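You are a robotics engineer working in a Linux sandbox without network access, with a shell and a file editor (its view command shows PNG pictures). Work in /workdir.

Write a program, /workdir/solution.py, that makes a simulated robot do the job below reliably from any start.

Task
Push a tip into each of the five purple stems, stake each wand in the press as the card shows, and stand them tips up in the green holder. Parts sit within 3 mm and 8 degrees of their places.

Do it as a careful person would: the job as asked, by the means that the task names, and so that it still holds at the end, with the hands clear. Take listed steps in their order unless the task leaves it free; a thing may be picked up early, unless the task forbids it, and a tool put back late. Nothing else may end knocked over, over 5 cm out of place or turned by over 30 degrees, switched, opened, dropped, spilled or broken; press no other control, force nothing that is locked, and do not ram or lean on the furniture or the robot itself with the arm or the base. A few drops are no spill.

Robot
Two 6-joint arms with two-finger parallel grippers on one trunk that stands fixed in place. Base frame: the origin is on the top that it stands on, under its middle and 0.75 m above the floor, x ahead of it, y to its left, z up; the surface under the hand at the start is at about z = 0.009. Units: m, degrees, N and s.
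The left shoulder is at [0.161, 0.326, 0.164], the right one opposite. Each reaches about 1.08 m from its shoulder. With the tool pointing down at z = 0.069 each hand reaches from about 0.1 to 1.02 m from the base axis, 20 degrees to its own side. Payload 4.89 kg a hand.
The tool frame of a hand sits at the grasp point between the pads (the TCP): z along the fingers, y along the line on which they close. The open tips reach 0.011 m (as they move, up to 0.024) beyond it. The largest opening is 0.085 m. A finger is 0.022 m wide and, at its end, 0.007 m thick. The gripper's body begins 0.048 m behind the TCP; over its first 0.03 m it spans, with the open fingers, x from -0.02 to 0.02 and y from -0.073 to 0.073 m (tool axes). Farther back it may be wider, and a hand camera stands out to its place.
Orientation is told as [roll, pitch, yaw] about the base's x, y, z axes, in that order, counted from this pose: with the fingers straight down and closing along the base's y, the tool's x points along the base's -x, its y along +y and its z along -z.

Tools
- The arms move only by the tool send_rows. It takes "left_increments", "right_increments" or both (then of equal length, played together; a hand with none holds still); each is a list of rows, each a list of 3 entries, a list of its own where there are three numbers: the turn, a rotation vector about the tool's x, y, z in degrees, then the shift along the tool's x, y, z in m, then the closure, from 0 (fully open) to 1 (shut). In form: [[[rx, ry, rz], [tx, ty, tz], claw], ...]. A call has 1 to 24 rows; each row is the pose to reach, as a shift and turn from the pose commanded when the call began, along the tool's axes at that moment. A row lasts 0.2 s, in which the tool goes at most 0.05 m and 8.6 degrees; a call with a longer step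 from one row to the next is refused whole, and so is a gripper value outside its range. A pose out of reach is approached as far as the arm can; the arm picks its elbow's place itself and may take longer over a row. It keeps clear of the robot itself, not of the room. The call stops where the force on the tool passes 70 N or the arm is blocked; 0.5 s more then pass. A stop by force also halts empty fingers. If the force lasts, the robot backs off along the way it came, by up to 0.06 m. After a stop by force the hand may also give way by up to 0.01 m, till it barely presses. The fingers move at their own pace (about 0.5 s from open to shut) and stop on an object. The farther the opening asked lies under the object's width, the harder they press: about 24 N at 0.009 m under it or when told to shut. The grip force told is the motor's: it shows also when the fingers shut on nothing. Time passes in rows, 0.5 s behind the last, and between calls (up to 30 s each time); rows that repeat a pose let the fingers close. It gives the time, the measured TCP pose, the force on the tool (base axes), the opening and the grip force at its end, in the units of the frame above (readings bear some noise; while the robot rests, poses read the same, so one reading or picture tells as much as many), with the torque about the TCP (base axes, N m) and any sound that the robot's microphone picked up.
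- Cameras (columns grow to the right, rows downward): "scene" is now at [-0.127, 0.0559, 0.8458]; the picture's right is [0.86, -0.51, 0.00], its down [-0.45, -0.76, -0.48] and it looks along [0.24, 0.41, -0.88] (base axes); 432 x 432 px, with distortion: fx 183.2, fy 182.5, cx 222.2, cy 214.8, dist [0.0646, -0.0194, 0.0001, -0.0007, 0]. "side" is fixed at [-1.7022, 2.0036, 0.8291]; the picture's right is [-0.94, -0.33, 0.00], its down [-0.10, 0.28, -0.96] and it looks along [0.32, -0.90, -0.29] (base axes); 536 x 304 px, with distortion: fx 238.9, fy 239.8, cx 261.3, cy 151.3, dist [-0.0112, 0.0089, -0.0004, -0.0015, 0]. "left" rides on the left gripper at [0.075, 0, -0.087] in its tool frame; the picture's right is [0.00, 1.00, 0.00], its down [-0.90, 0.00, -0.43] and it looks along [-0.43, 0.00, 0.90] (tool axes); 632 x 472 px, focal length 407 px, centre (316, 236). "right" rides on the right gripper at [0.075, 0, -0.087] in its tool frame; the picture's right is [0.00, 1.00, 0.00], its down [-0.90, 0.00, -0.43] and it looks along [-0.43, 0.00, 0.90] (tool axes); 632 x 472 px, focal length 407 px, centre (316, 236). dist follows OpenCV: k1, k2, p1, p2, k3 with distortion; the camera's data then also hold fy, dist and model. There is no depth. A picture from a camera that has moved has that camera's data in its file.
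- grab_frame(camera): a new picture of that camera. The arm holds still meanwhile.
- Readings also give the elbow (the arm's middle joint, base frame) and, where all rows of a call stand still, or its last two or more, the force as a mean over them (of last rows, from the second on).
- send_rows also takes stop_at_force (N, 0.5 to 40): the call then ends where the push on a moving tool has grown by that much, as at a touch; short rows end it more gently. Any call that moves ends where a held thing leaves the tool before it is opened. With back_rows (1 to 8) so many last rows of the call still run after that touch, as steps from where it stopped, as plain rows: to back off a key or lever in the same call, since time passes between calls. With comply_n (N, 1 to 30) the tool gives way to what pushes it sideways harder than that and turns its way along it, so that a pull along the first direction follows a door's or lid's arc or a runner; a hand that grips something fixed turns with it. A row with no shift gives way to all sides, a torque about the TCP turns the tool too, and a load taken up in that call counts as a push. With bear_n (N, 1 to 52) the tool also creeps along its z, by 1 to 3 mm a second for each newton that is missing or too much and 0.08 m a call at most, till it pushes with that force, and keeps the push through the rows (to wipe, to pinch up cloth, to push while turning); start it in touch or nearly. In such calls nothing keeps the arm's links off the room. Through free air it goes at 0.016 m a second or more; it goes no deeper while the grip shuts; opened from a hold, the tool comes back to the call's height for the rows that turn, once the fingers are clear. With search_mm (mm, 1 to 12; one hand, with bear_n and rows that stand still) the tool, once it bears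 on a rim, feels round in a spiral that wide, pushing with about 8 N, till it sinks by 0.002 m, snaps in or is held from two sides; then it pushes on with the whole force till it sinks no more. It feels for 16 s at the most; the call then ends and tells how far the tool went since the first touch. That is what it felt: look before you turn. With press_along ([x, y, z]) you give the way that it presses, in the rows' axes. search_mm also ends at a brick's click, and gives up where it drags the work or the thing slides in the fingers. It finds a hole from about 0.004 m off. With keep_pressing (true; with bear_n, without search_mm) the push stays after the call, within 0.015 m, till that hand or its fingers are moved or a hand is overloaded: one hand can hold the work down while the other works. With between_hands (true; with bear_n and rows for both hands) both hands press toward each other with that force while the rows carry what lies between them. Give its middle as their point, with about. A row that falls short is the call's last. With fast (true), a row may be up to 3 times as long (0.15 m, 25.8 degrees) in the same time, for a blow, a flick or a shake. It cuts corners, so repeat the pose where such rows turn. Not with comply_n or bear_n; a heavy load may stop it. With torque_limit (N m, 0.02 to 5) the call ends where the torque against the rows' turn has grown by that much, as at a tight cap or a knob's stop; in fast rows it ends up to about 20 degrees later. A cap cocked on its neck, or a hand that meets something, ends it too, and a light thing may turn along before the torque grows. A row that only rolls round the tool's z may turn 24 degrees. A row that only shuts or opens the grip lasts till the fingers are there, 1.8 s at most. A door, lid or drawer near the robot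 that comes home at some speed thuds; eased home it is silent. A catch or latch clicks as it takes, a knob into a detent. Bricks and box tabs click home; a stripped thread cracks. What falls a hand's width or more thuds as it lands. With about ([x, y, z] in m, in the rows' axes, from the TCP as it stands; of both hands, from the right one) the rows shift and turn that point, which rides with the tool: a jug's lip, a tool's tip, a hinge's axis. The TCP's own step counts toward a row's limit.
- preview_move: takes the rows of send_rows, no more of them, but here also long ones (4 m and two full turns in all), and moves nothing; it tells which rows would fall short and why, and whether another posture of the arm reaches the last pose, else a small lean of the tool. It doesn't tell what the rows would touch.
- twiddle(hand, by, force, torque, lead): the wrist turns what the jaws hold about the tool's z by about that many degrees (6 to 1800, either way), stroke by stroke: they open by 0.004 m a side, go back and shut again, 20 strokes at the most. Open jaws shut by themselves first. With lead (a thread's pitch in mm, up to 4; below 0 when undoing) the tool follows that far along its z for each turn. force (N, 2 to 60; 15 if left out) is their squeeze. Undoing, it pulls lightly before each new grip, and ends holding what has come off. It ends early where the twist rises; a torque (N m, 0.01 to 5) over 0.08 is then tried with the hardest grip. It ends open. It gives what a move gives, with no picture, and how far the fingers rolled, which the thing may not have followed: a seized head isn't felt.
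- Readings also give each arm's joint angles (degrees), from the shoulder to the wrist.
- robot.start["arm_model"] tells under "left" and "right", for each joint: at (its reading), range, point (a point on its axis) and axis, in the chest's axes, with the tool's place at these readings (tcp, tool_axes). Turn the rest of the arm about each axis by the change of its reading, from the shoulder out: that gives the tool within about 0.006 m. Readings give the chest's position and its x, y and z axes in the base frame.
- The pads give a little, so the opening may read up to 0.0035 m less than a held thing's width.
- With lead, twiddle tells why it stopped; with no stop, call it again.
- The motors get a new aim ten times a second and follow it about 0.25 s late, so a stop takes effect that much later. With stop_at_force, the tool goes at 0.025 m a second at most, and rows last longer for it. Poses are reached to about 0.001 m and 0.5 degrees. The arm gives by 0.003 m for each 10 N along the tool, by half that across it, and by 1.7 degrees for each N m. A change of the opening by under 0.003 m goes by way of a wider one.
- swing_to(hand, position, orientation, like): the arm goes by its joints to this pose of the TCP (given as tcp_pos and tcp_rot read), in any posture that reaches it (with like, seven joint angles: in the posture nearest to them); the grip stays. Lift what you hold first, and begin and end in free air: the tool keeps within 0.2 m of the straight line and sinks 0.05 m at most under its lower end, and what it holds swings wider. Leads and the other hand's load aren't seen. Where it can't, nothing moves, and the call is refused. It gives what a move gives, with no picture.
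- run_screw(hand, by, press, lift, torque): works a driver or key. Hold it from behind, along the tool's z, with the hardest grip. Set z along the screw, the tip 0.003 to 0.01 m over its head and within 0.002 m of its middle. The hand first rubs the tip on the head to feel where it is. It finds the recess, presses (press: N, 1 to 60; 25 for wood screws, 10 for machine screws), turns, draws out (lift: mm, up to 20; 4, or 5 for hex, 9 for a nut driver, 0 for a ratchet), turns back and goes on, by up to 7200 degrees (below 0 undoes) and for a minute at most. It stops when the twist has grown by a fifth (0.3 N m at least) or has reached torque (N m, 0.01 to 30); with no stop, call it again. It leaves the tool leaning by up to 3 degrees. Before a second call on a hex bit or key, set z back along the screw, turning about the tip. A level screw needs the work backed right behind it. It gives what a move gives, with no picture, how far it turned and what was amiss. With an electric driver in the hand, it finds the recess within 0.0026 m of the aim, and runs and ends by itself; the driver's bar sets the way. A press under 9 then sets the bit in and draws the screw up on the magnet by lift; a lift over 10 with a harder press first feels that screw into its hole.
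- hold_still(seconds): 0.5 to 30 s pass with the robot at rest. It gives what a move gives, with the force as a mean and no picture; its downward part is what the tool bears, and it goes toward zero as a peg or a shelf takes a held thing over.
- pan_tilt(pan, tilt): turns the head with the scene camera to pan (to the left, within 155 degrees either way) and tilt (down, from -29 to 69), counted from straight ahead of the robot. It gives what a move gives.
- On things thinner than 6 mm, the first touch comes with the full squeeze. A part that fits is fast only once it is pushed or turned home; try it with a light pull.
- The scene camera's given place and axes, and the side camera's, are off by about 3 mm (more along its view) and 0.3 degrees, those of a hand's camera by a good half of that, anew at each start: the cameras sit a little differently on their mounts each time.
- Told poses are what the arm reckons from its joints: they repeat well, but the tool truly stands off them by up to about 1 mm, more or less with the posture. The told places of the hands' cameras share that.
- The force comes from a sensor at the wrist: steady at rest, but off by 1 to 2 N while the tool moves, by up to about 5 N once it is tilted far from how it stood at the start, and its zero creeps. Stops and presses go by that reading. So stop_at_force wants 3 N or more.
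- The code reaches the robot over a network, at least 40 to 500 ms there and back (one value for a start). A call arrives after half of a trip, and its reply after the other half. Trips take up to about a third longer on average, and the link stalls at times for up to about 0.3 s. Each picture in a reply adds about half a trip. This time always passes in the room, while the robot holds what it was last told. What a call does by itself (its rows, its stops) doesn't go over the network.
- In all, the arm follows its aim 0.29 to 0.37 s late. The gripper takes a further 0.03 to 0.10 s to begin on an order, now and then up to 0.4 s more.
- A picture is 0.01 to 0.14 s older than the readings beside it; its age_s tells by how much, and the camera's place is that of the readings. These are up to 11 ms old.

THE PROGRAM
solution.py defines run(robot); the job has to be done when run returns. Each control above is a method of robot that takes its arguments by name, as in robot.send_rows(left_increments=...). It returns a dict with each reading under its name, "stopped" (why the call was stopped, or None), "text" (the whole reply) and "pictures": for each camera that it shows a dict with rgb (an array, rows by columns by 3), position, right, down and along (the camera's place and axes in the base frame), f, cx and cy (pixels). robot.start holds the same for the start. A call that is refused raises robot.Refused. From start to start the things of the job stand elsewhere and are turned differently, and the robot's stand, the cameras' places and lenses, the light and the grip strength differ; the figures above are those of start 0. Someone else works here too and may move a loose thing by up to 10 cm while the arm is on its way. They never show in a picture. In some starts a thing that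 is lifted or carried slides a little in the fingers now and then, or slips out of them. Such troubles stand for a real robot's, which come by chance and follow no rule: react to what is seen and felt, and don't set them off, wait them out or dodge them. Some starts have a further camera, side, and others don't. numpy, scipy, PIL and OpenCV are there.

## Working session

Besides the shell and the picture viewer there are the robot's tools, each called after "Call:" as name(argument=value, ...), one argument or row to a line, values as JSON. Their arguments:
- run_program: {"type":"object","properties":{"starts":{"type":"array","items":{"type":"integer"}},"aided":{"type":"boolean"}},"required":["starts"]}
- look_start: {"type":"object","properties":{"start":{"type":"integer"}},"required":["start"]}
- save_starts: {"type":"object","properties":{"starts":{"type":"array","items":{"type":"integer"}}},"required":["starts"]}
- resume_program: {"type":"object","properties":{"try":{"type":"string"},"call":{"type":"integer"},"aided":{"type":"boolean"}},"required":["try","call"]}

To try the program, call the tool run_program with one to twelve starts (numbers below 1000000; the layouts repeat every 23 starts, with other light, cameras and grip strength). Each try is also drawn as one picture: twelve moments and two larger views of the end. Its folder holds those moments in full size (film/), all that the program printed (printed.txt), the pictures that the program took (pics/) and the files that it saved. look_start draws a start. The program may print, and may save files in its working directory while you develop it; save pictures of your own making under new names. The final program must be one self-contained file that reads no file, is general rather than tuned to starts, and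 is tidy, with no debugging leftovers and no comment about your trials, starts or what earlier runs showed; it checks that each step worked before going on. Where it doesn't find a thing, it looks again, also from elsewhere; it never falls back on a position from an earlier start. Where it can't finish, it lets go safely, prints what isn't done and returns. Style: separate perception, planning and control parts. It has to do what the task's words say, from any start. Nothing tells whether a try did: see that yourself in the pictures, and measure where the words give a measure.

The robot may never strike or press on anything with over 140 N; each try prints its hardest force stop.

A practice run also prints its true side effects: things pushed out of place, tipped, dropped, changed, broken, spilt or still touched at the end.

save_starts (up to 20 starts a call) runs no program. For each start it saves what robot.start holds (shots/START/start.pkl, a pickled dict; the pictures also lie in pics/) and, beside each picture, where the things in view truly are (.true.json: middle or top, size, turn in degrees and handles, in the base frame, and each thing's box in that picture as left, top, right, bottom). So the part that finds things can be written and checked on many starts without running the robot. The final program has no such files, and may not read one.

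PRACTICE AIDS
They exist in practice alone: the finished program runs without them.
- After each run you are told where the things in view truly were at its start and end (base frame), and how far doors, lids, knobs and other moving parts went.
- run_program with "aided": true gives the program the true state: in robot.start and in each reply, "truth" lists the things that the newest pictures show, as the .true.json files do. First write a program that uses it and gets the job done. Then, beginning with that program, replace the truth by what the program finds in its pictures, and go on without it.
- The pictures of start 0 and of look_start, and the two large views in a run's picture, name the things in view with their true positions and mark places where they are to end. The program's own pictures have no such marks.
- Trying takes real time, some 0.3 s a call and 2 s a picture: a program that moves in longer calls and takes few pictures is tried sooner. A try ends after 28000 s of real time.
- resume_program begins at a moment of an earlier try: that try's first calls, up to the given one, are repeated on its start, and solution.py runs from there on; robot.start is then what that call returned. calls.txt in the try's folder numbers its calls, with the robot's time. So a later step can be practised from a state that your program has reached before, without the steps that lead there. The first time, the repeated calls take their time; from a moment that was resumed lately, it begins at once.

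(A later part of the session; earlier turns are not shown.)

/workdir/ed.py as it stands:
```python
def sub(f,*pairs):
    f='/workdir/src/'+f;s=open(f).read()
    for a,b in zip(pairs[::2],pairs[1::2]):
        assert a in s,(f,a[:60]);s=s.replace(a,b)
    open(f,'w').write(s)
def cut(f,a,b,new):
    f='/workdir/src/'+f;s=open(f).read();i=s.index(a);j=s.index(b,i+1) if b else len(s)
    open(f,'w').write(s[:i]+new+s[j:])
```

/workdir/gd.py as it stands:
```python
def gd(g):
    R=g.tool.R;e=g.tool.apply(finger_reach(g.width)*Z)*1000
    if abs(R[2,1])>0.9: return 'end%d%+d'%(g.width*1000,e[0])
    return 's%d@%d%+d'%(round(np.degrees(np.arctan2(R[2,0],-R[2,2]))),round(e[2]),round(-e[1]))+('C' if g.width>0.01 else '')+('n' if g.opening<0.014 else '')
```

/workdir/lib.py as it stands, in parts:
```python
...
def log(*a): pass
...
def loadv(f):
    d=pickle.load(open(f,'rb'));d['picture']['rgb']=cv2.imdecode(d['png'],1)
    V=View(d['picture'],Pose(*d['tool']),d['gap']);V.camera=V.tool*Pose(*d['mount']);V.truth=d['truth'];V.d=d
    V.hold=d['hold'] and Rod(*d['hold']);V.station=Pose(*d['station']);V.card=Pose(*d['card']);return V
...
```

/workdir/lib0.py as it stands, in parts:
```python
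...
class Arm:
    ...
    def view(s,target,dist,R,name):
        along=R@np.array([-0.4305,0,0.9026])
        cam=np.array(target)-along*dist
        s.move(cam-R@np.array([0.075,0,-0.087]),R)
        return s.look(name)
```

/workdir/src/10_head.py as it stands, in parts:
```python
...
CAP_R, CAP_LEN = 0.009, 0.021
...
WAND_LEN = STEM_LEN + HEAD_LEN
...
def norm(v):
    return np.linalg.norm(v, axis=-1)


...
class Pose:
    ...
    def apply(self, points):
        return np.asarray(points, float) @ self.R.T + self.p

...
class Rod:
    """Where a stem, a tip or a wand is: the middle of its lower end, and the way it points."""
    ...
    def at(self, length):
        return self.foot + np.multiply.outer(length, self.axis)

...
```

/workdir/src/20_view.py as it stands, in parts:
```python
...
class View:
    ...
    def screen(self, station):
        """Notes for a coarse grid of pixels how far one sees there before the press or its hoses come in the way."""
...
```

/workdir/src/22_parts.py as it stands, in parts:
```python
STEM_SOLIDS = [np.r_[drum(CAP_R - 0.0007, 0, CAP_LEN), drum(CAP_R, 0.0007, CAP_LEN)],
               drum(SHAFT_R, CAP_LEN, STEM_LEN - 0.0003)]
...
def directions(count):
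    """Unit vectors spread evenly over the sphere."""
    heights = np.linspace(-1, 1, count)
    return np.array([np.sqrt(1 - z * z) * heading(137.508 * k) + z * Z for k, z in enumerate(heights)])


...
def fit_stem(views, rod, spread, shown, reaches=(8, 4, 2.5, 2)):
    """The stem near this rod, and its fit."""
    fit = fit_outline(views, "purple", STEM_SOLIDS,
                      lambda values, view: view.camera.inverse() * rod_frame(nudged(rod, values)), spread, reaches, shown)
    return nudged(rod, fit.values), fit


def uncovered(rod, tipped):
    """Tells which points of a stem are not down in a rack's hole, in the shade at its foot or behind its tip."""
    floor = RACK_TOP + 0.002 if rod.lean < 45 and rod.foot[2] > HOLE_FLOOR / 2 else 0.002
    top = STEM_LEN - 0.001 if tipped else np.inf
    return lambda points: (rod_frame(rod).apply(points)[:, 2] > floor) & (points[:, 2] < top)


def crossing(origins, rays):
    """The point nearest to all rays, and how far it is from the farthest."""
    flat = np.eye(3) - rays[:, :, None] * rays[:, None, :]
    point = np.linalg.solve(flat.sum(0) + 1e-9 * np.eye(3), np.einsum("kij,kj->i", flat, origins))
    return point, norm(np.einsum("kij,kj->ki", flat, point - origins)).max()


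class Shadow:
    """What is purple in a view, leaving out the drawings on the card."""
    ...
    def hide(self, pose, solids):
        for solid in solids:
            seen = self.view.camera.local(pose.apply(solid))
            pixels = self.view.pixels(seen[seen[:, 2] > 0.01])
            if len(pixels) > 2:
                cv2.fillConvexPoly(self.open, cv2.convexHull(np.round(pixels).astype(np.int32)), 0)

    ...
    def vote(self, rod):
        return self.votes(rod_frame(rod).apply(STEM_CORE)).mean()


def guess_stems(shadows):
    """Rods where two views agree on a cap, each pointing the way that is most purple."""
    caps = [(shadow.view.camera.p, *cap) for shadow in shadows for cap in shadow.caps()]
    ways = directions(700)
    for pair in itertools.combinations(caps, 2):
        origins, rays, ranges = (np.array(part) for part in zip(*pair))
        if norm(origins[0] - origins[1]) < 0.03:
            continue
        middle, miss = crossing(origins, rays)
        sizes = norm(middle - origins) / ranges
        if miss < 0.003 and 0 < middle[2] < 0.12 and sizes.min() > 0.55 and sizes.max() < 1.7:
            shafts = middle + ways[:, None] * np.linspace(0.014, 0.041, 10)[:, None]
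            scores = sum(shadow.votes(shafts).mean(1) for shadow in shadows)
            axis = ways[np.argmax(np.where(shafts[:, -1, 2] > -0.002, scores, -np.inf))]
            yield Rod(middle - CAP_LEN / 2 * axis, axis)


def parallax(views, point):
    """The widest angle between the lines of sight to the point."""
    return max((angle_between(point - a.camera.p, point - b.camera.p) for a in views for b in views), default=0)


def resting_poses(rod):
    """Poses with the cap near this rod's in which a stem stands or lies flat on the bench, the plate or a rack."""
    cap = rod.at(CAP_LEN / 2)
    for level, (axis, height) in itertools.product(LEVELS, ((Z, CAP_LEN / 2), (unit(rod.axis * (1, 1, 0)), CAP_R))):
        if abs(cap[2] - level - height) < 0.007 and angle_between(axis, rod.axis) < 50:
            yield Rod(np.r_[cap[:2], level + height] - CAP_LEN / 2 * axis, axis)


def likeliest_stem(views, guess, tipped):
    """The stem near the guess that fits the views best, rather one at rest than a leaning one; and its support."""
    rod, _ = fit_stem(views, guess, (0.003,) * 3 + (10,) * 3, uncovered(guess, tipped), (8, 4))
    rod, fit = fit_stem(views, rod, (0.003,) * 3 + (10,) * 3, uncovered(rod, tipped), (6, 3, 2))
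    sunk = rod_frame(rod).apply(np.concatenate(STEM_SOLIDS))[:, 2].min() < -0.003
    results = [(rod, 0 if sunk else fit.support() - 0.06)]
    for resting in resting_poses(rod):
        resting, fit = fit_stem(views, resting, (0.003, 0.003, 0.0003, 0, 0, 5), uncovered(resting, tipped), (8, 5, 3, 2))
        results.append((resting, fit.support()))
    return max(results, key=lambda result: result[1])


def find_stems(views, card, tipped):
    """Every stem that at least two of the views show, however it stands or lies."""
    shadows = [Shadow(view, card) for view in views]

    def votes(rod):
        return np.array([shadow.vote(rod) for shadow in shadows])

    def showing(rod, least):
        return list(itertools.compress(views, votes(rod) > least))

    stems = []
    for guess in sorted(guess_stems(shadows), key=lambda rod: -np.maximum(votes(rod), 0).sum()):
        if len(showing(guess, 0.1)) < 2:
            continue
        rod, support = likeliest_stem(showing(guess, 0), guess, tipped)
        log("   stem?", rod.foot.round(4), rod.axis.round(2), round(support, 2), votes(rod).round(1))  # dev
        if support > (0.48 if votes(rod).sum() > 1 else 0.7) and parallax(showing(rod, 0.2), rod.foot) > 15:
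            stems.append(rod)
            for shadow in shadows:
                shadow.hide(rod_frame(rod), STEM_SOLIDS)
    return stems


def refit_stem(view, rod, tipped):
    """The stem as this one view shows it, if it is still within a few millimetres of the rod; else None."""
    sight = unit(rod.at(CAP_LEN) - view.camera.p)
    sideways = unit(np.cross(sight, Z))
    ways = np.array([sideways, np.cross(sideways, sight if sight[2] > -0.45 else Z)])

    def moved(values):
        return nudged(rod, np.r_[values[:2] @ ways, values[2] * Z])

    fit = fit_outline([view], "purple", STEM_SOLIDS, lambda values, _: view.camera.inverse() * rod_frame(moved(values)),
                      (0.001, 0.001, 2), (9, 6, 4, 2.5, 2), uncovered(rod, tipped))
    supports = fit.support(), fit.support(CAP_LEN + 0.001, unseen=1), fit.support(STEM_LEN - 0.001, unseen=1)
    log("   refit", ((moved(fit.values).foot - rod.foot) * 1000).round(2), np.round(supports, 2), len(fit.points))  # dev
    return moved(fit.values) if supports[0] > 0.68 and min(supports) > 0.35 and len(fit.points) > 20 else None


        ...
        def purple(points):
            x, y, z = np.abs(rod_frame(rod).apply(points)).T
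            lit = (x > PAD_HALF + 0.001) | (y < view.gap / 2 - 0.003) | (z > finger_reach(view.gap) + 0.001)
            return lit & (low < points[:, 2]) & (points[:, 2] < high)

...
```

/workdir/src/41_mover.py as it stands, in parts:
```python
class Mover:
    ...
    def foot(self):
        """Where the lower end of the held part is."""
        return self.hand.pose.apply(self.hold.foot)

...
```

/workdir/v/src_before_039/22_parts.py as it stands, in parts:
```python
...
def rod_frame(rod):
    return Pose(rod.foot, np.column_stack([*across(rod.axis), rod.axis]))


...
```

```bash
cd /workdir && cat t_plan.py st.py lg.sh; nproc
```

```text
from lib import *
import sys
A=ArmModel(pickle.load(open('shots/0/start.pkl','rb'))['arm_model']['left'],np.array([0,0,0.164]))
BODY=pickle.load(open('runs/020_start4/v007.pkl','rb'))['body']
exec(open('gd.py').read())
def desc(W,t): return 'NONE' if t is None else '%s/c%.1f/h%d'%(gd(t.grip),t.cost,round((W.station.local(t.target.foot)[0]+0.024)/0.042))
FAIL=[]
class Sim:
    def __init__(s,W): s.W=W;s.cur=Pose(np.array([0.35,0.6,0.3]),TOOL_DOWN);s.out=[]
    def do(s,p,t):
        W=s.W;s.out.append(('FREE ' if t and t.frees else '')+desc(W,t))
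        if t is None: return
        P=Planner(A,W.obstacles(),t.grip.opening)
        if not P.way(s.cur,raised(t.pick,HOVER)): s.out.append('NOWAY1');FAIL.append((P,s.cur,raised(t.pick,HOVER)))
        P=Planner(A,W.obstacles(p),t.grip.width,part_capsules(p.rod.moved(t.pick.inverse()),p.length))
        if not P.way(raised(t.pick,0.03),raised(t.place,0.03)): s.out.append('NOWAY2');FAIL.append((P,raised(t.pick,0.03),raised(t.place,0.03)))
        s.cur=raised(t.place,HOVER);p.rod=Rod(t.target.foot-0.001*Z,t.target.axis)
def sim(W,rest=True):
    S=Sim(W);do=S.do;out=S.out;W.tips=[Part(h,TIP_LEN) for h in W.holes('black')]
    def seat(p,c): p.rod=min(W.holes(c),key=lambda h:norm(h.foot-p.rod.foot))
    t0=time.time()
    for _ in range(9):
        loose=[p for p in W.stems if not W.stands_in(p,'yellow')]
        if not loose: break
        p,t=W.plan_racking(S.cur,loose);do(p,t)
        if t and t.frees: continue
        if t: seat(p,'yellow')
        else: out.append('%s%s'%(W.station.local(p.rod.foot).round(3),p.rod.axis.round(2)));p.rod=W.free_holes('yellow',p)[0]
    out.append('%.0fs'%(time.time()-t0))
    if not rest: return ' '.join(out)
    t0=time.time();out.append('\n  tips');W.stems.sort(key=lambda p:p.rod.foot[0])
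    for p,tip in list(zip(W.stems,W.tips)):
        do(tip,W.plan(S.cur,tip,W.tipping(p)));W.tips.remove(tip);p.length=WAND_LEN
    out.append('%.0fs\n  wands'%(time.time()-t0));t0=time.time()
    for p in W.stems[::-1]:
        t=W.plan(S.cur,p,W.laying())
        if t is None:
            out.append('MOVE');do(p,W.plan(S.cur,p,W.standing(W.free_holes('yellow')[::-1])));seat(p,'yellow');t=W.plan(S.cur,p,W.laying())
        do(p,t);p.rod=W.groove();do(p,W.plan(S.cur,p,W.standing(W.free_holes('green',p))));seat(p,'green');out.append('|')
    return ' '.join(out)+' %.0fs'%(time.time()-t0)
def w2():
    s,c,st=pickle.load(open('w2.pkl','rb'));W=World(A,Pose(*s),BODY);W.card=Pose(*c);W.stems=[Part(Rod(*r),STEM_LEN) for r in st];return W
def empty(y):
    W=World(A,Pose(np.array([0.25,y,0]),np.eye(3)),BODY);W.card=W.station*level_pose((0.25,0.225,0,0));return W
def scatter(seed,y0=None,lying=0.4):
    g=np.random.default_rng(seed);y=g.choice([0.07,0.07,0.37,0.42,0.47,0.52]);W=empty(y0 or y)
    W.card=W.station*level_pose((0.25+g.uniform(-0.03,0.03),0.225+g.uniform(-0.015,0.01),0,g.uniform(-5,5)))
    while len(W.stems)<5:
        c=W.station.apply((g.uniform(-0.11,0.22),g.uniform(0.19,0.42),0));a=heading(g.uniform(0,360))
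        r=Rod(c-0.027*a+CAP_R*Z,a) if g.random()<lying else Rod(c,Z)
        ob=W.obstacles();ob.boxes=ob.boxes[ob.boxes[:,5]>0];S=capsule_spheres(part_capsules(r,STEM_LEN))
        if min((ob.distance(S[:,:3]*(1,1,0)+z*Z)-0.009).min() for z in (0.001,0.02,0.04,0.06,0.08))>0.002 and norm((S[:,:3]-A.base)[:,:2]).min()>0.095 and W.station.local(r.at(0.01))[1]<0.415: W.stems.append(Part(r,STEM_LEN))
    return W
if __name__=='__main__':
    for s in range(int(sys.argv[1]),int(sys.argv[2])):
        W=scatter(s);o=sim(W,False)
        if 'NO' in o or 'FREE' in o: print(s,W.station.p[1],o,flush=True)
from lib import *
import sys
rows=[]
for d in sorted(glob.glob('runs/%s_start*'%sys.argv[1])):
    T={}
    for l in open(d+'/trace.txt'):
        m=re.match(r'(\d+) ([\d.]+) \d+ \[(.*?)\] \[(.*?)\] \[(.*?)\] ([-\d.e]+) ([-\d.]+)',l)
        if m: T[round(float(m[2]),1)]=(np.array(m[3].split(),float),np.array(m[4].split(','),float),np.array(m[5].split(','),float),float(m[7]),int(m[1]))
    cur=[]
    for l in open(d+'/log.txt'):
        if ' strike ' in l:
            t=float(l.split()[0]);b=float(re.search(r'b=([-\d.]+)',l)[1]) if 'b=' in l else -1
            cur.append((T[t],b,'click' in l,float(l.split()[3]),re.search(r' t(\d+)',l) and re.search(r' t(\d+)',l)[1]))
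        elif cur:
            (p,r,f,g,n),b,c,h,tl=cur[-1];y0=min((0.07,0.37,0.42,0.47,0.52),key=lambda y:abs(y*1000+15-p[1]))
            P=Pose(p/1000-(0.25,y0,0),Rotation.from_euler('xyz',r,degrees=True).as_matrix()@TOOL_DOWN)
            e=P.local(np.array([-0.009,0.015,0.051]))[0]*1000
            rows.append((f[2],d[9:],n,len(cur),(P.p*1000).round(1),r,'anvil %.1f'%(e-11),'f',f,'g',g,'b',b,'h',h,tl,'CLICK' if c else ''));cur=[]
rows.sort(key=lambda r:r[0])
for r in rows: print(*r[1:])
sed -e 's/np.float64//g' -e 's/Grip(slant=\([-0-9]*\).*rolls=([^)]*))/s\1/' -e 's/  */ /g' $1/log.txt | grep -v 'view [0-9]* $' | cut -c1-130
2
```

```bash
cd /workdir && sed -n 1,75p runs/046_start10/log.txt | cut -c1-150; cat x.py | head -30
```

```text
  16.3   view 6 
  24.4   view 9 
  28.9   view 11 
  32.9   view 13 
  43.6   view 16 
  49.1   view 18 
  49.1 calibrated [ 0.2501  0.8046 -0.0001] 0.95 [ 1.85 -1.5  -0.39]
  49.1 calibrated [ 0.2501  0.8046 -0.0001] 0.95 [ 1.94 -1.38 -0.4 ]
  49.1    stem? [0.2861 0.7285 0.0002] [0. 0. 1.] 0.95 [0.7 1.  1.  1.  1. ]
  49.1    stem? [0.2912 0.8337 0.0004] [0. 0. 1.] 0.89 [1.  1.  1.  1.  0.8]
  49.1    stem? [0.2119 0.9178 0.0001] [0. 0. 1.] 0.92 [1.  0.  1.  0.9 1. ]
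  49.1    stem? [0.1738 0.8436 0.0001] [0. 0. 1.] 0.97 [0.2 0.  1.  1.  1. ]
  49.1    stem? [0.4317 0.7882 0.0088] [ 0.04 -1.    0.  ] 0.93 [1.  0.8 0.  0.  1. ]
  49.1 pick [0.182 0.269 0.009] [ 0.04 -1.    0.  ] s75@36+4 -> [0.018 0.285 0.012] 2.34
  61.9   view 21 
  61.9    refit [-0.56  0.34  0.  ] [1. 1. 1.] 104
  68.3    gap 0.0057 [ 0.2  -0.23 -0.14] 39.6
  76.8   view 27  TRUE held off [0.1 0.  0.1] tilt 0/0
  76.8    count 30
  76.8    held 1.47 1.47 [0. 0. 0.] 0.0
  76.8    shift yellow [ 0.15 -0.08  0.  ] 0.9
  79.9    line [ 0.03 -0.4  -0.18]
  83.0    down False [-0.53  0.4   0.18] [-0.6  3.3 -0.3]
  87.0   view 32 
  87.0    refit [0.11 0.07 0.  ] [0.98 1.   1.  ] 55
  87.0 pick [0.036 0.209 0.   ] [0. 0. 1.] s15@36+1 -> [-0.024  0.285  0.012] 0.71
  93.7   view 34 
  93.7    refit [-0.08 -0.08  0.  ] [1. 1. 1.] 36
 100.1    gap 0.0057 [ 0.1   0.09 -0.47] 40.2
 105.5 STOP stopped in row 10 (left hand): the held thing left the tool; the commanded pose is now the measured one [-0.3  0.5 -0.3] [ 0.04565128 -0.0
 105.5 PRINT Setback: the part slipped out of the fingers.
 112.0   view 42 
 117.0   view 44 
 123.8   view 46 
 123.8    stem? [0.2678 0.8056 0.0108] [0. 0. 1.] 0.99 [0.9 0.8 0.9]
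 123.8    stem? [0.2907 0.8341 0.0004] [0. 0. 1.] 0.91 [0.8 0.7 0.6]
 123.8    stem? [0.1739 0.844  0.0004] [0. 0. 1.] 0.96 [0. 1. 1.]
 123.8    stem? [0.2142 0.914  0.009 ] [-0.52  0.85  0.  ] 0.69 [0.2 1.  0. ]
 123.8    stem? [ 0.2943  0.6935 -0.0075] [-0.3   0.09  0.95] 0.37 [ 1.  -0.   0.3]
 123.8    stem? [ 0.2925  0.6909 -0.006 ] [-0.2  -0.01  0.98] 0.23 [1.  0.2 0. ]
 123.8    stem? [0.2965 0.688  0.0013] [-0.47  0.37  0.8 ] 0.18 [ 0.4 -0.3  0.6]
 131.1   view 48 
 136.1   view 50 
 142.8   view 52 
 142.8    stem? [0.1739 0.8437 0.0003] [0. 0. 1.] 0.97 [1.  1.  0.8]
 142.8    stem? [0.2678 0.8054 0.0108] [0. 0. 1.] 0.96 [0.9 0.8 0.9]
 142.8    stem? [0.2907 0.834  0.0004] [0. 0. 1.] 0.92 [0.8 0.7 0.9]
 142.8    stem? [ 0.2933  0.6957 -0.0049] [-0.33 -0.02  0.94] 0.38 [ 0.9 -0.2  0.8]
 142.8    stem? [ 0.293   0.6911 -0.0069] [-0.24  0.14  0.96] 0.24 [1.  0.1 0.7]
 142.8    stem? [0.2912 0.6887 0.0014] [-0.2   0.19  0.96] 0.27 [ 1.  -0.   0.3]
 142.8    stem? [0.2867 0.7033 0.0189] [ 0.1  -0.99  0.  ] 0.37 [ 0.4 -0.4  0.4]
 150.6   view 54 
 155.5   view 56 
 162.2   view 58 
 162.2    stem? [0.2685 0.8057 0.0107] [0. 0. 1.] 0.99 [0.7 0.9 0.7]
 162.2    stem? [0.2915 0.8344 0.0001] [0. 0. 1.] 0.8 [0.8 0.1 0.9]
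 162.2    stem? [0.1741 0.8442 0.0001] [0. 0. 1.] 0.96 [1.  0.7 0.6]
 162.2    stem? [0.2122 0.9183 0.0001] [0. 0. 1.] 1.0 [0. 1. 1.]
 170.6   view 60 
 175.5   view 62 
 182.2   view 64 
 182.2    stem? [0.2913 0.8337 0.0004] [0. 0. 1.] 0.89 [1.  0.9 1. ]
 182.2    stem? [0.2119 0.9179 0.0002] [0. 0. 1.] 0.98 [1. 1. 1.]
 182.2    stem? [0.2684 0.8051 0.0108] [0. 0. 1.] 0.89 [1.  0.7 0.9]
 182.2    stem? [0.174  0.8438 0.0002] [0. 0. 1.] 0.92 [1.  0.  0.8]
 189.2   view 66 
 194.1   view 68 
 200.8   view 70 
 200.8    stem? [0.294  0.8313 0.0223] [-0.48  0.47 -0.74] 0.53 [1.  0.9 0. ]
 200.8    stem? [0.2663 0.806  0.0101] [0. 0. 1.] 0.95 [0.1 0.5 0. ]
 211.2   view 72 
 216.2   view 74 
 222.9   view 76 
 231.9   view 78 
 236.7   view 80 
from ov import *
import lib
fs=[f for f in sorted(glob.glob('runs/046_start10/v*.pkl')) if 40<int(f[-7:-4])<62 or 146<int(f[-7:-4])<165]
print([f[-7:-4] for f in fs])
lib.log=lambda *a: print(*a)
for i in range(0,len(fs)-2,3):
    vs=[loadv(f) for f in fs[i:i+3]];t=time.time()
    for v in vs: v.screen(v.station)
    print(fs[i],time.time()-t);print(len(find_stems(vs,vs[0].card,False)))
ims=[]
for f in fs[:4]:
    V=loadv(f).screen(V.station if 0 else loadv(f).station);d=cv2.resize((V.depth<5).astype(np.uint8),None,fx=4,fy=4,interpolation=cv2.INTER_NEAREST)[2:474,2:634]
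    D=cv2.resize(V.depth,None,fx=4,fy=4,interpolation=cv2.INTER_NEAREST)[2:474,2:634];e=(ndimage.maximum_filter(D,2)-D)>0.012
    im=V.rgb[:,:,::-1].copy();e|=(D-ndimage.minimum_filter(D,2))>0.012;im[e]=(0,255,0);ims.append(im)
cv2.imwrite('v/a.png',np.vstack([np.hstack(ims[:2]),np.hstack(ims[2:4])]))
```

```bash
cd /workdir && python3 - <<'E'
from ed import *
cut('22_parts.py','def guess_stems','def parallax','''def guess_stems(shadows):
    """For each place where two views agree on a cap, rods that point the ways that are most purple."""
    caps = [(shadow.view.camera.p, *cap) for shadow in shadows for cap in shadow.caps()]
    ways = directions(700)
    for pair in itertools.combinations(caps, 2):
        origins, rays, ranges = (np.array(part) for part in zip(*pair))
        if norm(origins[0] - origins[1]) < 0.03:
            continue
        middle, miss = crossing(origins, rays)
        sizes = norm(middle - origins) / ranges
        if miss < 0.003 and 0 < middle[2] < 0.12 and sizes.min() > 0.55 and sizes.max() < 1.7:
            shafts = middle + ways[:, None] * np.linspace(0.014, 0.041, 10)[:, None]
            scores = sum(np.maximum(shadow.votes(shafts), -0.5).mean(1) for shadow in shadows) - 9 * (shafts[:, -1, 2] < -0.002)
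            peaks = [k for k in np.argsort(-scores)[:80] if scores[k] == scores[ways @ ways[k] > 0.9].max()]
            yield [Rod(middle - CAP_LEN / 2 * ways[k], ways[k]) for k in peaks[:3]]


''')
cut('22_parts.py','def likeliest_stem','def refit_stem','''def likeliest_stem(views, guess, tipped):
    """The stem near the guess that fits the views best, rather one at rest than a leaning one; and its support."""
    def support(fit):
        return min(fit.support(), fit.support(CAP_LEN + 0.001) + 0.25)

    rod, _ = fit_stem(views, guess, (0.003,) * 3 + (10,) * 3, uncovered(guess, tipped), (8, 4))
    rod, fit = fit_stem(views, rod, (0.003,) * 3 + (10,) * 3, uncovered(rod, tipped), (6, 3, 2))
    sunk = rod_frame(rod).apply(np.concatenate(STEM_SOLIDS))[:, 2].min() < -0.003
    results = [(rod, 0 if sunk else support(fit) - 0.06)]
    for resting in resting_poses(rod):
        resting, fit = fit_stem(views, resting, (0.003, 0.003, 0.0003, 0, 0, 5), uncovered(resting, tipped), (8, 5, 3, 2))
        results.append((resting, support(fit)))
    return max(results, key=lambda result: result[1])


def find_stems(views, card, tipped):
    """Every stem that at least two of the views show, however it stands or lies."""
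    shadows = [Shadow(view, card) for view in views]

    def votes(rod):
        return np.array([shadow.vote(rod) for shadow in shadows])

    def showing(rod, least):
        return list(itertools.compress(views, votes(rod) > least))

    def fits(guesses):
        for guess in guesses:
            if len(showing(guess, 0.1)) > 1:
                rod, support = likeliest_stem(showing(guess, 0), guess, tipped)
                log("   stem?", rod.foot.round(4), rod.axis.round(2), round(support, 2), votes(rod).round(1))  # dev
                if support > (0.48 if votes(rod).sum() > 1.3 else 0.7) and parallax(showing(rod, 0.2), rod.foot) > 15:
                    yield rod, support + 0.1 * votes(rod).sum()
                    if support > 0.8:
                        return

    stems = []
    for guesses in sorted(guess_stems(shadows), key=lambda rods: -np.maximum(votes(rods[0]), 0).sum()):
        rod, _ = max(fits(guesses), key=lambda result: result[1], default=(None, 0))
        if rod:
            stems.append(rod)
            for shadow in shadows:
                shadow.hide(rod_frame(rod), STEM_SOLIDS)
    return stems


''')
E
cat > t_find.py <<'E'
# regression of find_stems on recorded view groups: python3 t_find.py '046_start10' [maxgroups]
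from lib import *
import lib,sys
if len(sys.argv)>3: lib.log=lambda *a: print(*a)
for d in sorted(glob.glob('runs/'+sys.argv[1])):
    fs=sorted(glob.glob(d+'/v*.pkl'),key=lambda f:int(f.split('/v')[-1][:-4]));L=loadv(fs[-1]);G=[];cur=[]
    for l in open(d+'/log.txt'):
        m=re.match(r' *[\d.]+ +view (\d+)',l)
        if m: cur.append(int(m[1]))
        elif 'stem?' in l and cur: G.append(cur[-5:] if not G else cur[-3:]);cur=[]
        elif 'calibrated' not in l: cur=[]
    for g in G[:int(sys.argv[2]) if len(sys.argv)>2 else 99]:
        vs=[loadv(d+'/v%03d.pkl'%n) for n in g];vs=[v for v in vs if v.gap>0.07]
        if len(vs)<2: continue
        for v in vs: v.camera=v.tool*Pose(*L.d['mount']);v.screen(L.station)
        T={tuple(t['centre']) for v in vs for t in v.truth if t['name']=='purple stem'};T=np.array(list(T))
        t=time.time();R=find_stems(vs,L.card,any(p[1]==WAND_LEN for p in vs[0].d['stems']))
        E=[norm(T-r.at(0.027)).min()*1000 for r in R]
        print(d[5:],g,len(R),'of',len(T),np.round(E,1),'%.0fs'%(time.time()-t),'BAD' if E and max(E)>2.5 else '',flush=True)
E
python3 t_find.py 046_start10 12 v | grep -v "\[0. 0. 1.\] 0.[89]"
```

```text
   stem? [0.4317 0.7882 0.0088] [ 0.04 -1.    0.  ] 0.93 [1.  0.8 0.  0.  1. ]
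046_start10 [9, 11, 13, 16, 18] 5 of 5 [0.5 0.5 0.3 0.4 0.8] 2s 
   stem? [0.2616 0.7969 0.029 ] [0.58 0.82 0.  ] 0.31 [ 0.3 -0.1  0.3]
   stem? [0.261  0.7973 0.029 ] [0.62 0.78 0.  ] 0.3 [ 0.3 -0.   0.3]
   stem? [0.2899 0.6916 0.0055] [-0.21  0.14  0.97] 0.22 [ 1.   0.1 -0.3]
   stem? [0.2879 0.7025 0.009 ] [ 0.09 -0.98  0.16] 0.81 [0.5 0.5 0.6]
   stem? [0.2142 0.914  0.009 ] [-0.52  0.85  0.  ] 0.69 [0.2 1.  0. ]
   stem? [0.2034 0.9327 0.009 ] [ 0.49 -0.87  0.  ] 0.29 [-0.1  0.2 -0.4]
046_start10 [42, 44, 46] 4 of 5 [0.5 0.5 0.5 0.4] 2s 
   stem? [0.2608 0.7984 0.0287] [0.67 0.74 0.  ] 0.27 [ 0.2 -0.1  0.2]
   stem? [0.2608 0.7983 0.0288] [0.67 0.74 0.  ] 0.27 [ 0.2 -0.1  0.2]
   stem? [0.2879 0.6918 0.    ] [0. 0. 1.] 0.25 [1.  0.3 0.1]
   stem? [0.2879 0.7024 0.0089] [ 0.09 -0.98  0.17] 0.78 [0.7 0.5 0.6]
046_start10 [48, 50, 52] 4 of 5 [0.4 0.7 0.5 0.5] 2s 
   stem? [0.2624 0.8003 0.0279] [ 0.57  0.77 -0.3 ] 0.28 [0.4 0.2 0.2]
   stem? [0.2122 0.9183 0.0001] [0. 0. 1.] 1.0 [0. 1. 1.]
046_start10 [54, 56, 58] 4 of 5 [0.6 0.7 0.3 0.4] 2s 
046_start10 [60, 62, 64] 4 of 5 [0.6 0.2 1.  0.3] 1s 
   stem? [0.2767 0.8002 0.0356] [-0.52  0.26 -0.82] 0 [ 0.6 -0.1  0. ]
046_start10 [66, 68, 70] 1 of 5 [0.5] 1s 
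   stem? [0.258  0.8067 0.0289] [ 0.99 -0.17  0.  ] 0.54 [ 0.4  0.  -0.1]
   stem? [0.258  0.8067 0.0289] [ 0.99 -0.16  0.  ] 0.53 [ 0.4  0.  -0.1]
   stem? [0.2612 0.806  0.0282] [ 0.9  -0.16 -0.41] 0.55 [1. 0. 1.]
046_start10 [78, 80, 82] 4 of 4 [ 0.3  0.4 27.5  0.8] 2s BAD
   stem? [0.2877 0.7023 0.0085] [ 0.11 -0.98  0.19] 0.78 [1. 1. 0.]
   stem? [0.2867 0.7014 0.0075] [ 0.3  -0.88  0.36] 0.45 [0.3 1.  0. ]
   stem? [0.2886 0.6813 0.0091] [-0.03  1.    0.  ] 0.38 [0.4 0.4 0. ]
046_start10 [97, 99, 101] 1 of 2 [0.8] 1s 
   stem? [0.2679 0.8054 0.0108] [0. 0. 1.] 1.0 [0.8 0.7 0.8]
   stem? [0.2284 0.8042 0.0193] [-0.97  0.26  0.  ] 0.44 [-0.3  0.8  0. ]
   stem? [0.3104 0.805  0.0106] [0. 0. 1.] 1.0 [0.  0.8 0.8]
   stem? [ 0.2817  0.6941 -0.003 ] [ 0.44 -0.31  0.84] 0 [ 0.7  1.  -0.2]
   stem? [0.288  0.702  0.0083] [ 0.09 -0.98  0.17] 0.86 [0.4 0.8 0. ]
046_start10 [150, 152, 154] 5 of 5 [0.7 0.6 0.6 0.8 0.6] 2s 
   stem? [0.2878 0.7019 0.0081] [ 0.09 -0.98  0.16] 0.93 [ 0.6  1.  -0.1]
046_start10 [156, 158, 160] 5 of 5 [0.8 1.  1.  0.8 0.9] 1s 
   stem? [0.3505 0.8024 0.0192] [0.44 0.9  0.  ] 0.25 [ 0.5 -0.2  0. ]
   stem? [0.3541 0.8153 0.029 ] [-0.17 -0.99  0.  ] 0.23 [-0.2 -0.1 -0.2]
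   stem? [0.3091 0.8017 0.0193] [0.27 0.96 0.  ] 0.37 [ 0.8  0.  -0.2]
   stem? [0.289  0.696  0.0091] [ 0.07 -0.99  0.15] 0.41 [0.2 0.3 0.2]
046_start10 [171, 173, 175] 3 of 5 [0.5 0.8 0.5] 2s 
   stem? [0.3105 0.8051 0.0108] [0. 0. 1.] 1.0 [1.  0.8 0.9]
   stem? [0.3525 0.8048 0.0108] [0. 0. 1.] 1.0 [0.9 0.8 0.8]
   stem? [0.2897 0.6917 0.0046] [-0.13  0.12  0.98] 0.26 [ 1.   0.2 -0.1]
   stem? [0.2881 0.7021 0.0083] [ 0.09 -0.98  0.17] 0.79 [0.7 0.5 0.7]
046_start10 [177, 179, 181] 5 of 5 [0.6 0.6 0.6 0.6 0.5] 2s 
```

```bash
cd /workdir && cat > x.py <<'E'
from lib import *
import lib,sys
REC=[]
lib.log=lambda *a: REC.append(a) if 'stem?' in a[0] else 0
out=[]
for d in sorted(glob.glob('runs/'+sys.argv[1])):
    fs=sorted(glob.glob(d+'/v*.pkl'),key=lambda f:int(f.split('/v')[-1][:-4]));L=loadv(fs[-1]);G=[];cur=[]
    for l in open(d+'/log.txt'):
        m=re.match(r' *[\d.]+ +view (\d+)',l)
        if m: cur.append(int(m[1]))
        elif 'stem?' in l and cur: G.append(cur[-5:] if not G else cur[-3:]);cur=[]
        elif 'calibrated' not in l: cur=[]
    for g in G[:25]:
        vs=[loadv(d+'/v%03d.pkl'%n) for n in g];vs=[v for v in vs if v.gap>0.07]
        if len(vs)<2: continue
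        for v in vs: v.camera=v.tool*Pose(*L.d['mount']);v.screen(L.station)
        T={tuple(t['centre']) for v in vs for t in v.truth if t['name']=='purple stem'};T=np.array(list(T))
        REC.clear();R=find_stems(vs,L.card,any(p[1]==WAND_LEN for p in vs[0].d['stems']))
        for _,f,a,s,v in REC:
            e=norm(T-(f+0.027*a)).min()*1000
            if (e<2.5 and s<0.75) or (e>2.5 and s>0.45): print('TRUE ' if e<2.5 else 'FALSE',s,d[5:],g,f,a,v,round(e,1),flush=True)
E
(python3 x.py '046_*' > p1.txt &  python3 x.py '039_*' > p2.txt; wait); cat p1.txt p2.txt | sort | cut -c1-140
```

```text

FALSE 0.48 046_start11 [53, 56, 59] [0.4427 0.2648 0.009 ] [0.21 0.77 0.6 ] [1. 1. 0.] 11.3
FALSE 0.49 046_start0 [498, 501, 504] [0.3218 0.7487 0.0279] [-0.8   0.44  0.41] [-0.1  0.1  0.2] 11.3
FALSE 0.49 046_start10 [367, 369, 372] [0.2788 0.8057 0.029 ] [-1.   -0.03  0.  ] [0.  0.3 0. ] 18.6
FALSE 0.5 046_start11 [19, 22, 25] [0.1955 0.3974 0.004 ] [ 0.38 -0.59  0.71] [1. 1. 1.] 19.3
FALSE 0.51 039_start7 [456, 459, 462] [0.3894 0.6646 0.0288] [ 0.41 -0.91  0.  ] [ 0.4 -0.   0. ] 18.7
FALSE 0.51 039_start7 [456, 459, 462] [0.3894 0.6646 0.0288] [ 0.41 -0.91  0.  ] [ 0.4 -0.   0. ] 18.7
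FALSE 0.51 046_start2 [273, 275, 277] [0.3183 0.3598 0.0289] [-0.88 -0.48  0.  ] [ 0.1  0.  -0. ] 19.7
FALSE 0.51 046_start2 [273, 275, 277] [0.3183 0.3598 0.0289] [-0.88 -0.48  0.  ] [ 0.1  0.  -0. ] 19.7
FALSE 0.52 046_start16 [110, 112, 114] [0.2295 0.7568 0.0191] [-0.95 -0.32  0.  ] [0.  0.8 0. ] 29.9
FALSE 0.52 046_start2 [689, 692, 695] [0.4515 0.3562 0.001 ] [ 0.17 -0.37  0.91] [1.  0.8 1. ] 20.6
FALSE 0.53 039_start7 [194, 196, 199] [0.2345 0.6616 0.0289] [-0.82 -0.57  0.  ] [ 0.3  0.  -0.1] 18.6
FALSE 0.53 039_start7 [194, 196, 199] [0.2345 0.6616 0.0289] [-0.82 -0.57  0.  ] [ 0.3  0.  -0.1] 18.6
FALSE 0.53 039_start7 [194, 196, 199] [0.2345 0.6617 0.0289] [-0.82 -0.57  0.  ] [ 0.3  0.  -0.1] 18.6
FALSE 0.53 039_start7 [465, 467, 469] [0.2268 0.0805 0.0192] [-0.14  0.99  0.  ] [0.  0.2 0.8] 29.4
FALSE 0.53 046_start10 [78, 80, 82] [0.258  0.8067 0.0289] [ 0.99 -0.16  0.  ] [ 0.4  0.  -0.1] 19.4
FALSE 0.54 046_start10 [78, 80, 82] [0.258  0.8067 0.0289] [ 0.99 -0.17  0.  ] [ 0.4  0.  -0.1] 19.4
FALSE 0.54 046_start14 [9, 11, 13, 16, 18] [0.4809 0.8688 0.0089] [-0.94 -0.34  0.  ] [ 0.4  0.2 -0.   0.   0.1] 22.4
FALSE 0.55 046_start10 [78, 80, 82] [0.2612 0.806  0.0282] [ 0.9  -0.16 -0.41] [1. 0. 1.] 27.6
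FALSE 0.57 039_start5 [9, 11, 13, 16, 18] [0.4372 0.4532 0.0098] [0. 0. 1.] [1.  0.8 1.  0.  0.1] 11.4
FALSE 0.58 039_start7 [209, 212, 215] [0.2363 0.6497 0.029 ] [-0.91  0.42  0.  ] [ 0.1 -0.4  0.7] 17.9
FALSE 0.58 046_start10 [367, 369, 372] [0.26   0.8055 0.0289] [ 0.91 -0.03 -0.41] [0.1 0.8 0. ] 26.1
FALSE 0.61 046_start0 [226, 228, 230] [0.3104 0.7542 0.0192] [-0.5   0.87  0.  ] [0.1 0.  1. ] 32.2
FALSE 0.61 046_start15 [323, 325, 327] [0.2606 0.3468 0.0289] [0.66 0.75 0.  ] [0.9 0.  0.2] 17.7
FALSE 0.61 046_start15 [323, 325, 327] [0.2606 0.3468 0.0289] [0.66 0.75 0.  ] [0.9 0.  0.2] 17.7
FALSE 0.61 046_start15 [323, 325, 327] [0.2606 0.3468 0.0289] [0.66 0.75 0.  ] [0.9 0.  0.2] 17.7
FALSE 0.63 046_start15 [414, 417, 420] [0.446  0.358  0.0009] [ 0.2  -0.22  0.96] [1.  1.  0.9] 23.0
FALSE 0.66 046_start0 [226, 228, 230] [0.3097 0.7555 0.02  ] [0. 0. 1.] [0.2 0.  0.5] 9.0
FALSE 0.69 046_start10 [42, 44, 46] [0.2142 0.914  0.009 ] [-0.52  0.85  0.  ] [0.2 1.  0. ] 28.7
FALSE 0.75 039_start7 [364, 366, 369] [0.2323 0.4418 0.0185] [-0.01 -1.    0.  ] [-0.   0.5  0.9] 5.8
TRUE  0.73 046_start11 [27, 30, 33] [0.1988 0.4005 0.0088] [-0.14 -0.99  0.  ] [1.  0.8 1. ] 0.3
TRUE  0.73 046_start11 [27, 30, 33] [0.1988 0.4005 0.0088] [-0.14 -0.99  0.  ] [1.  0.8 1. ] 0.3
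tip 19 0.47 [116 385  24] [ 0.07 -1.   -0.06]  FREE s95@9+1n/c2.5/h6  125s
```

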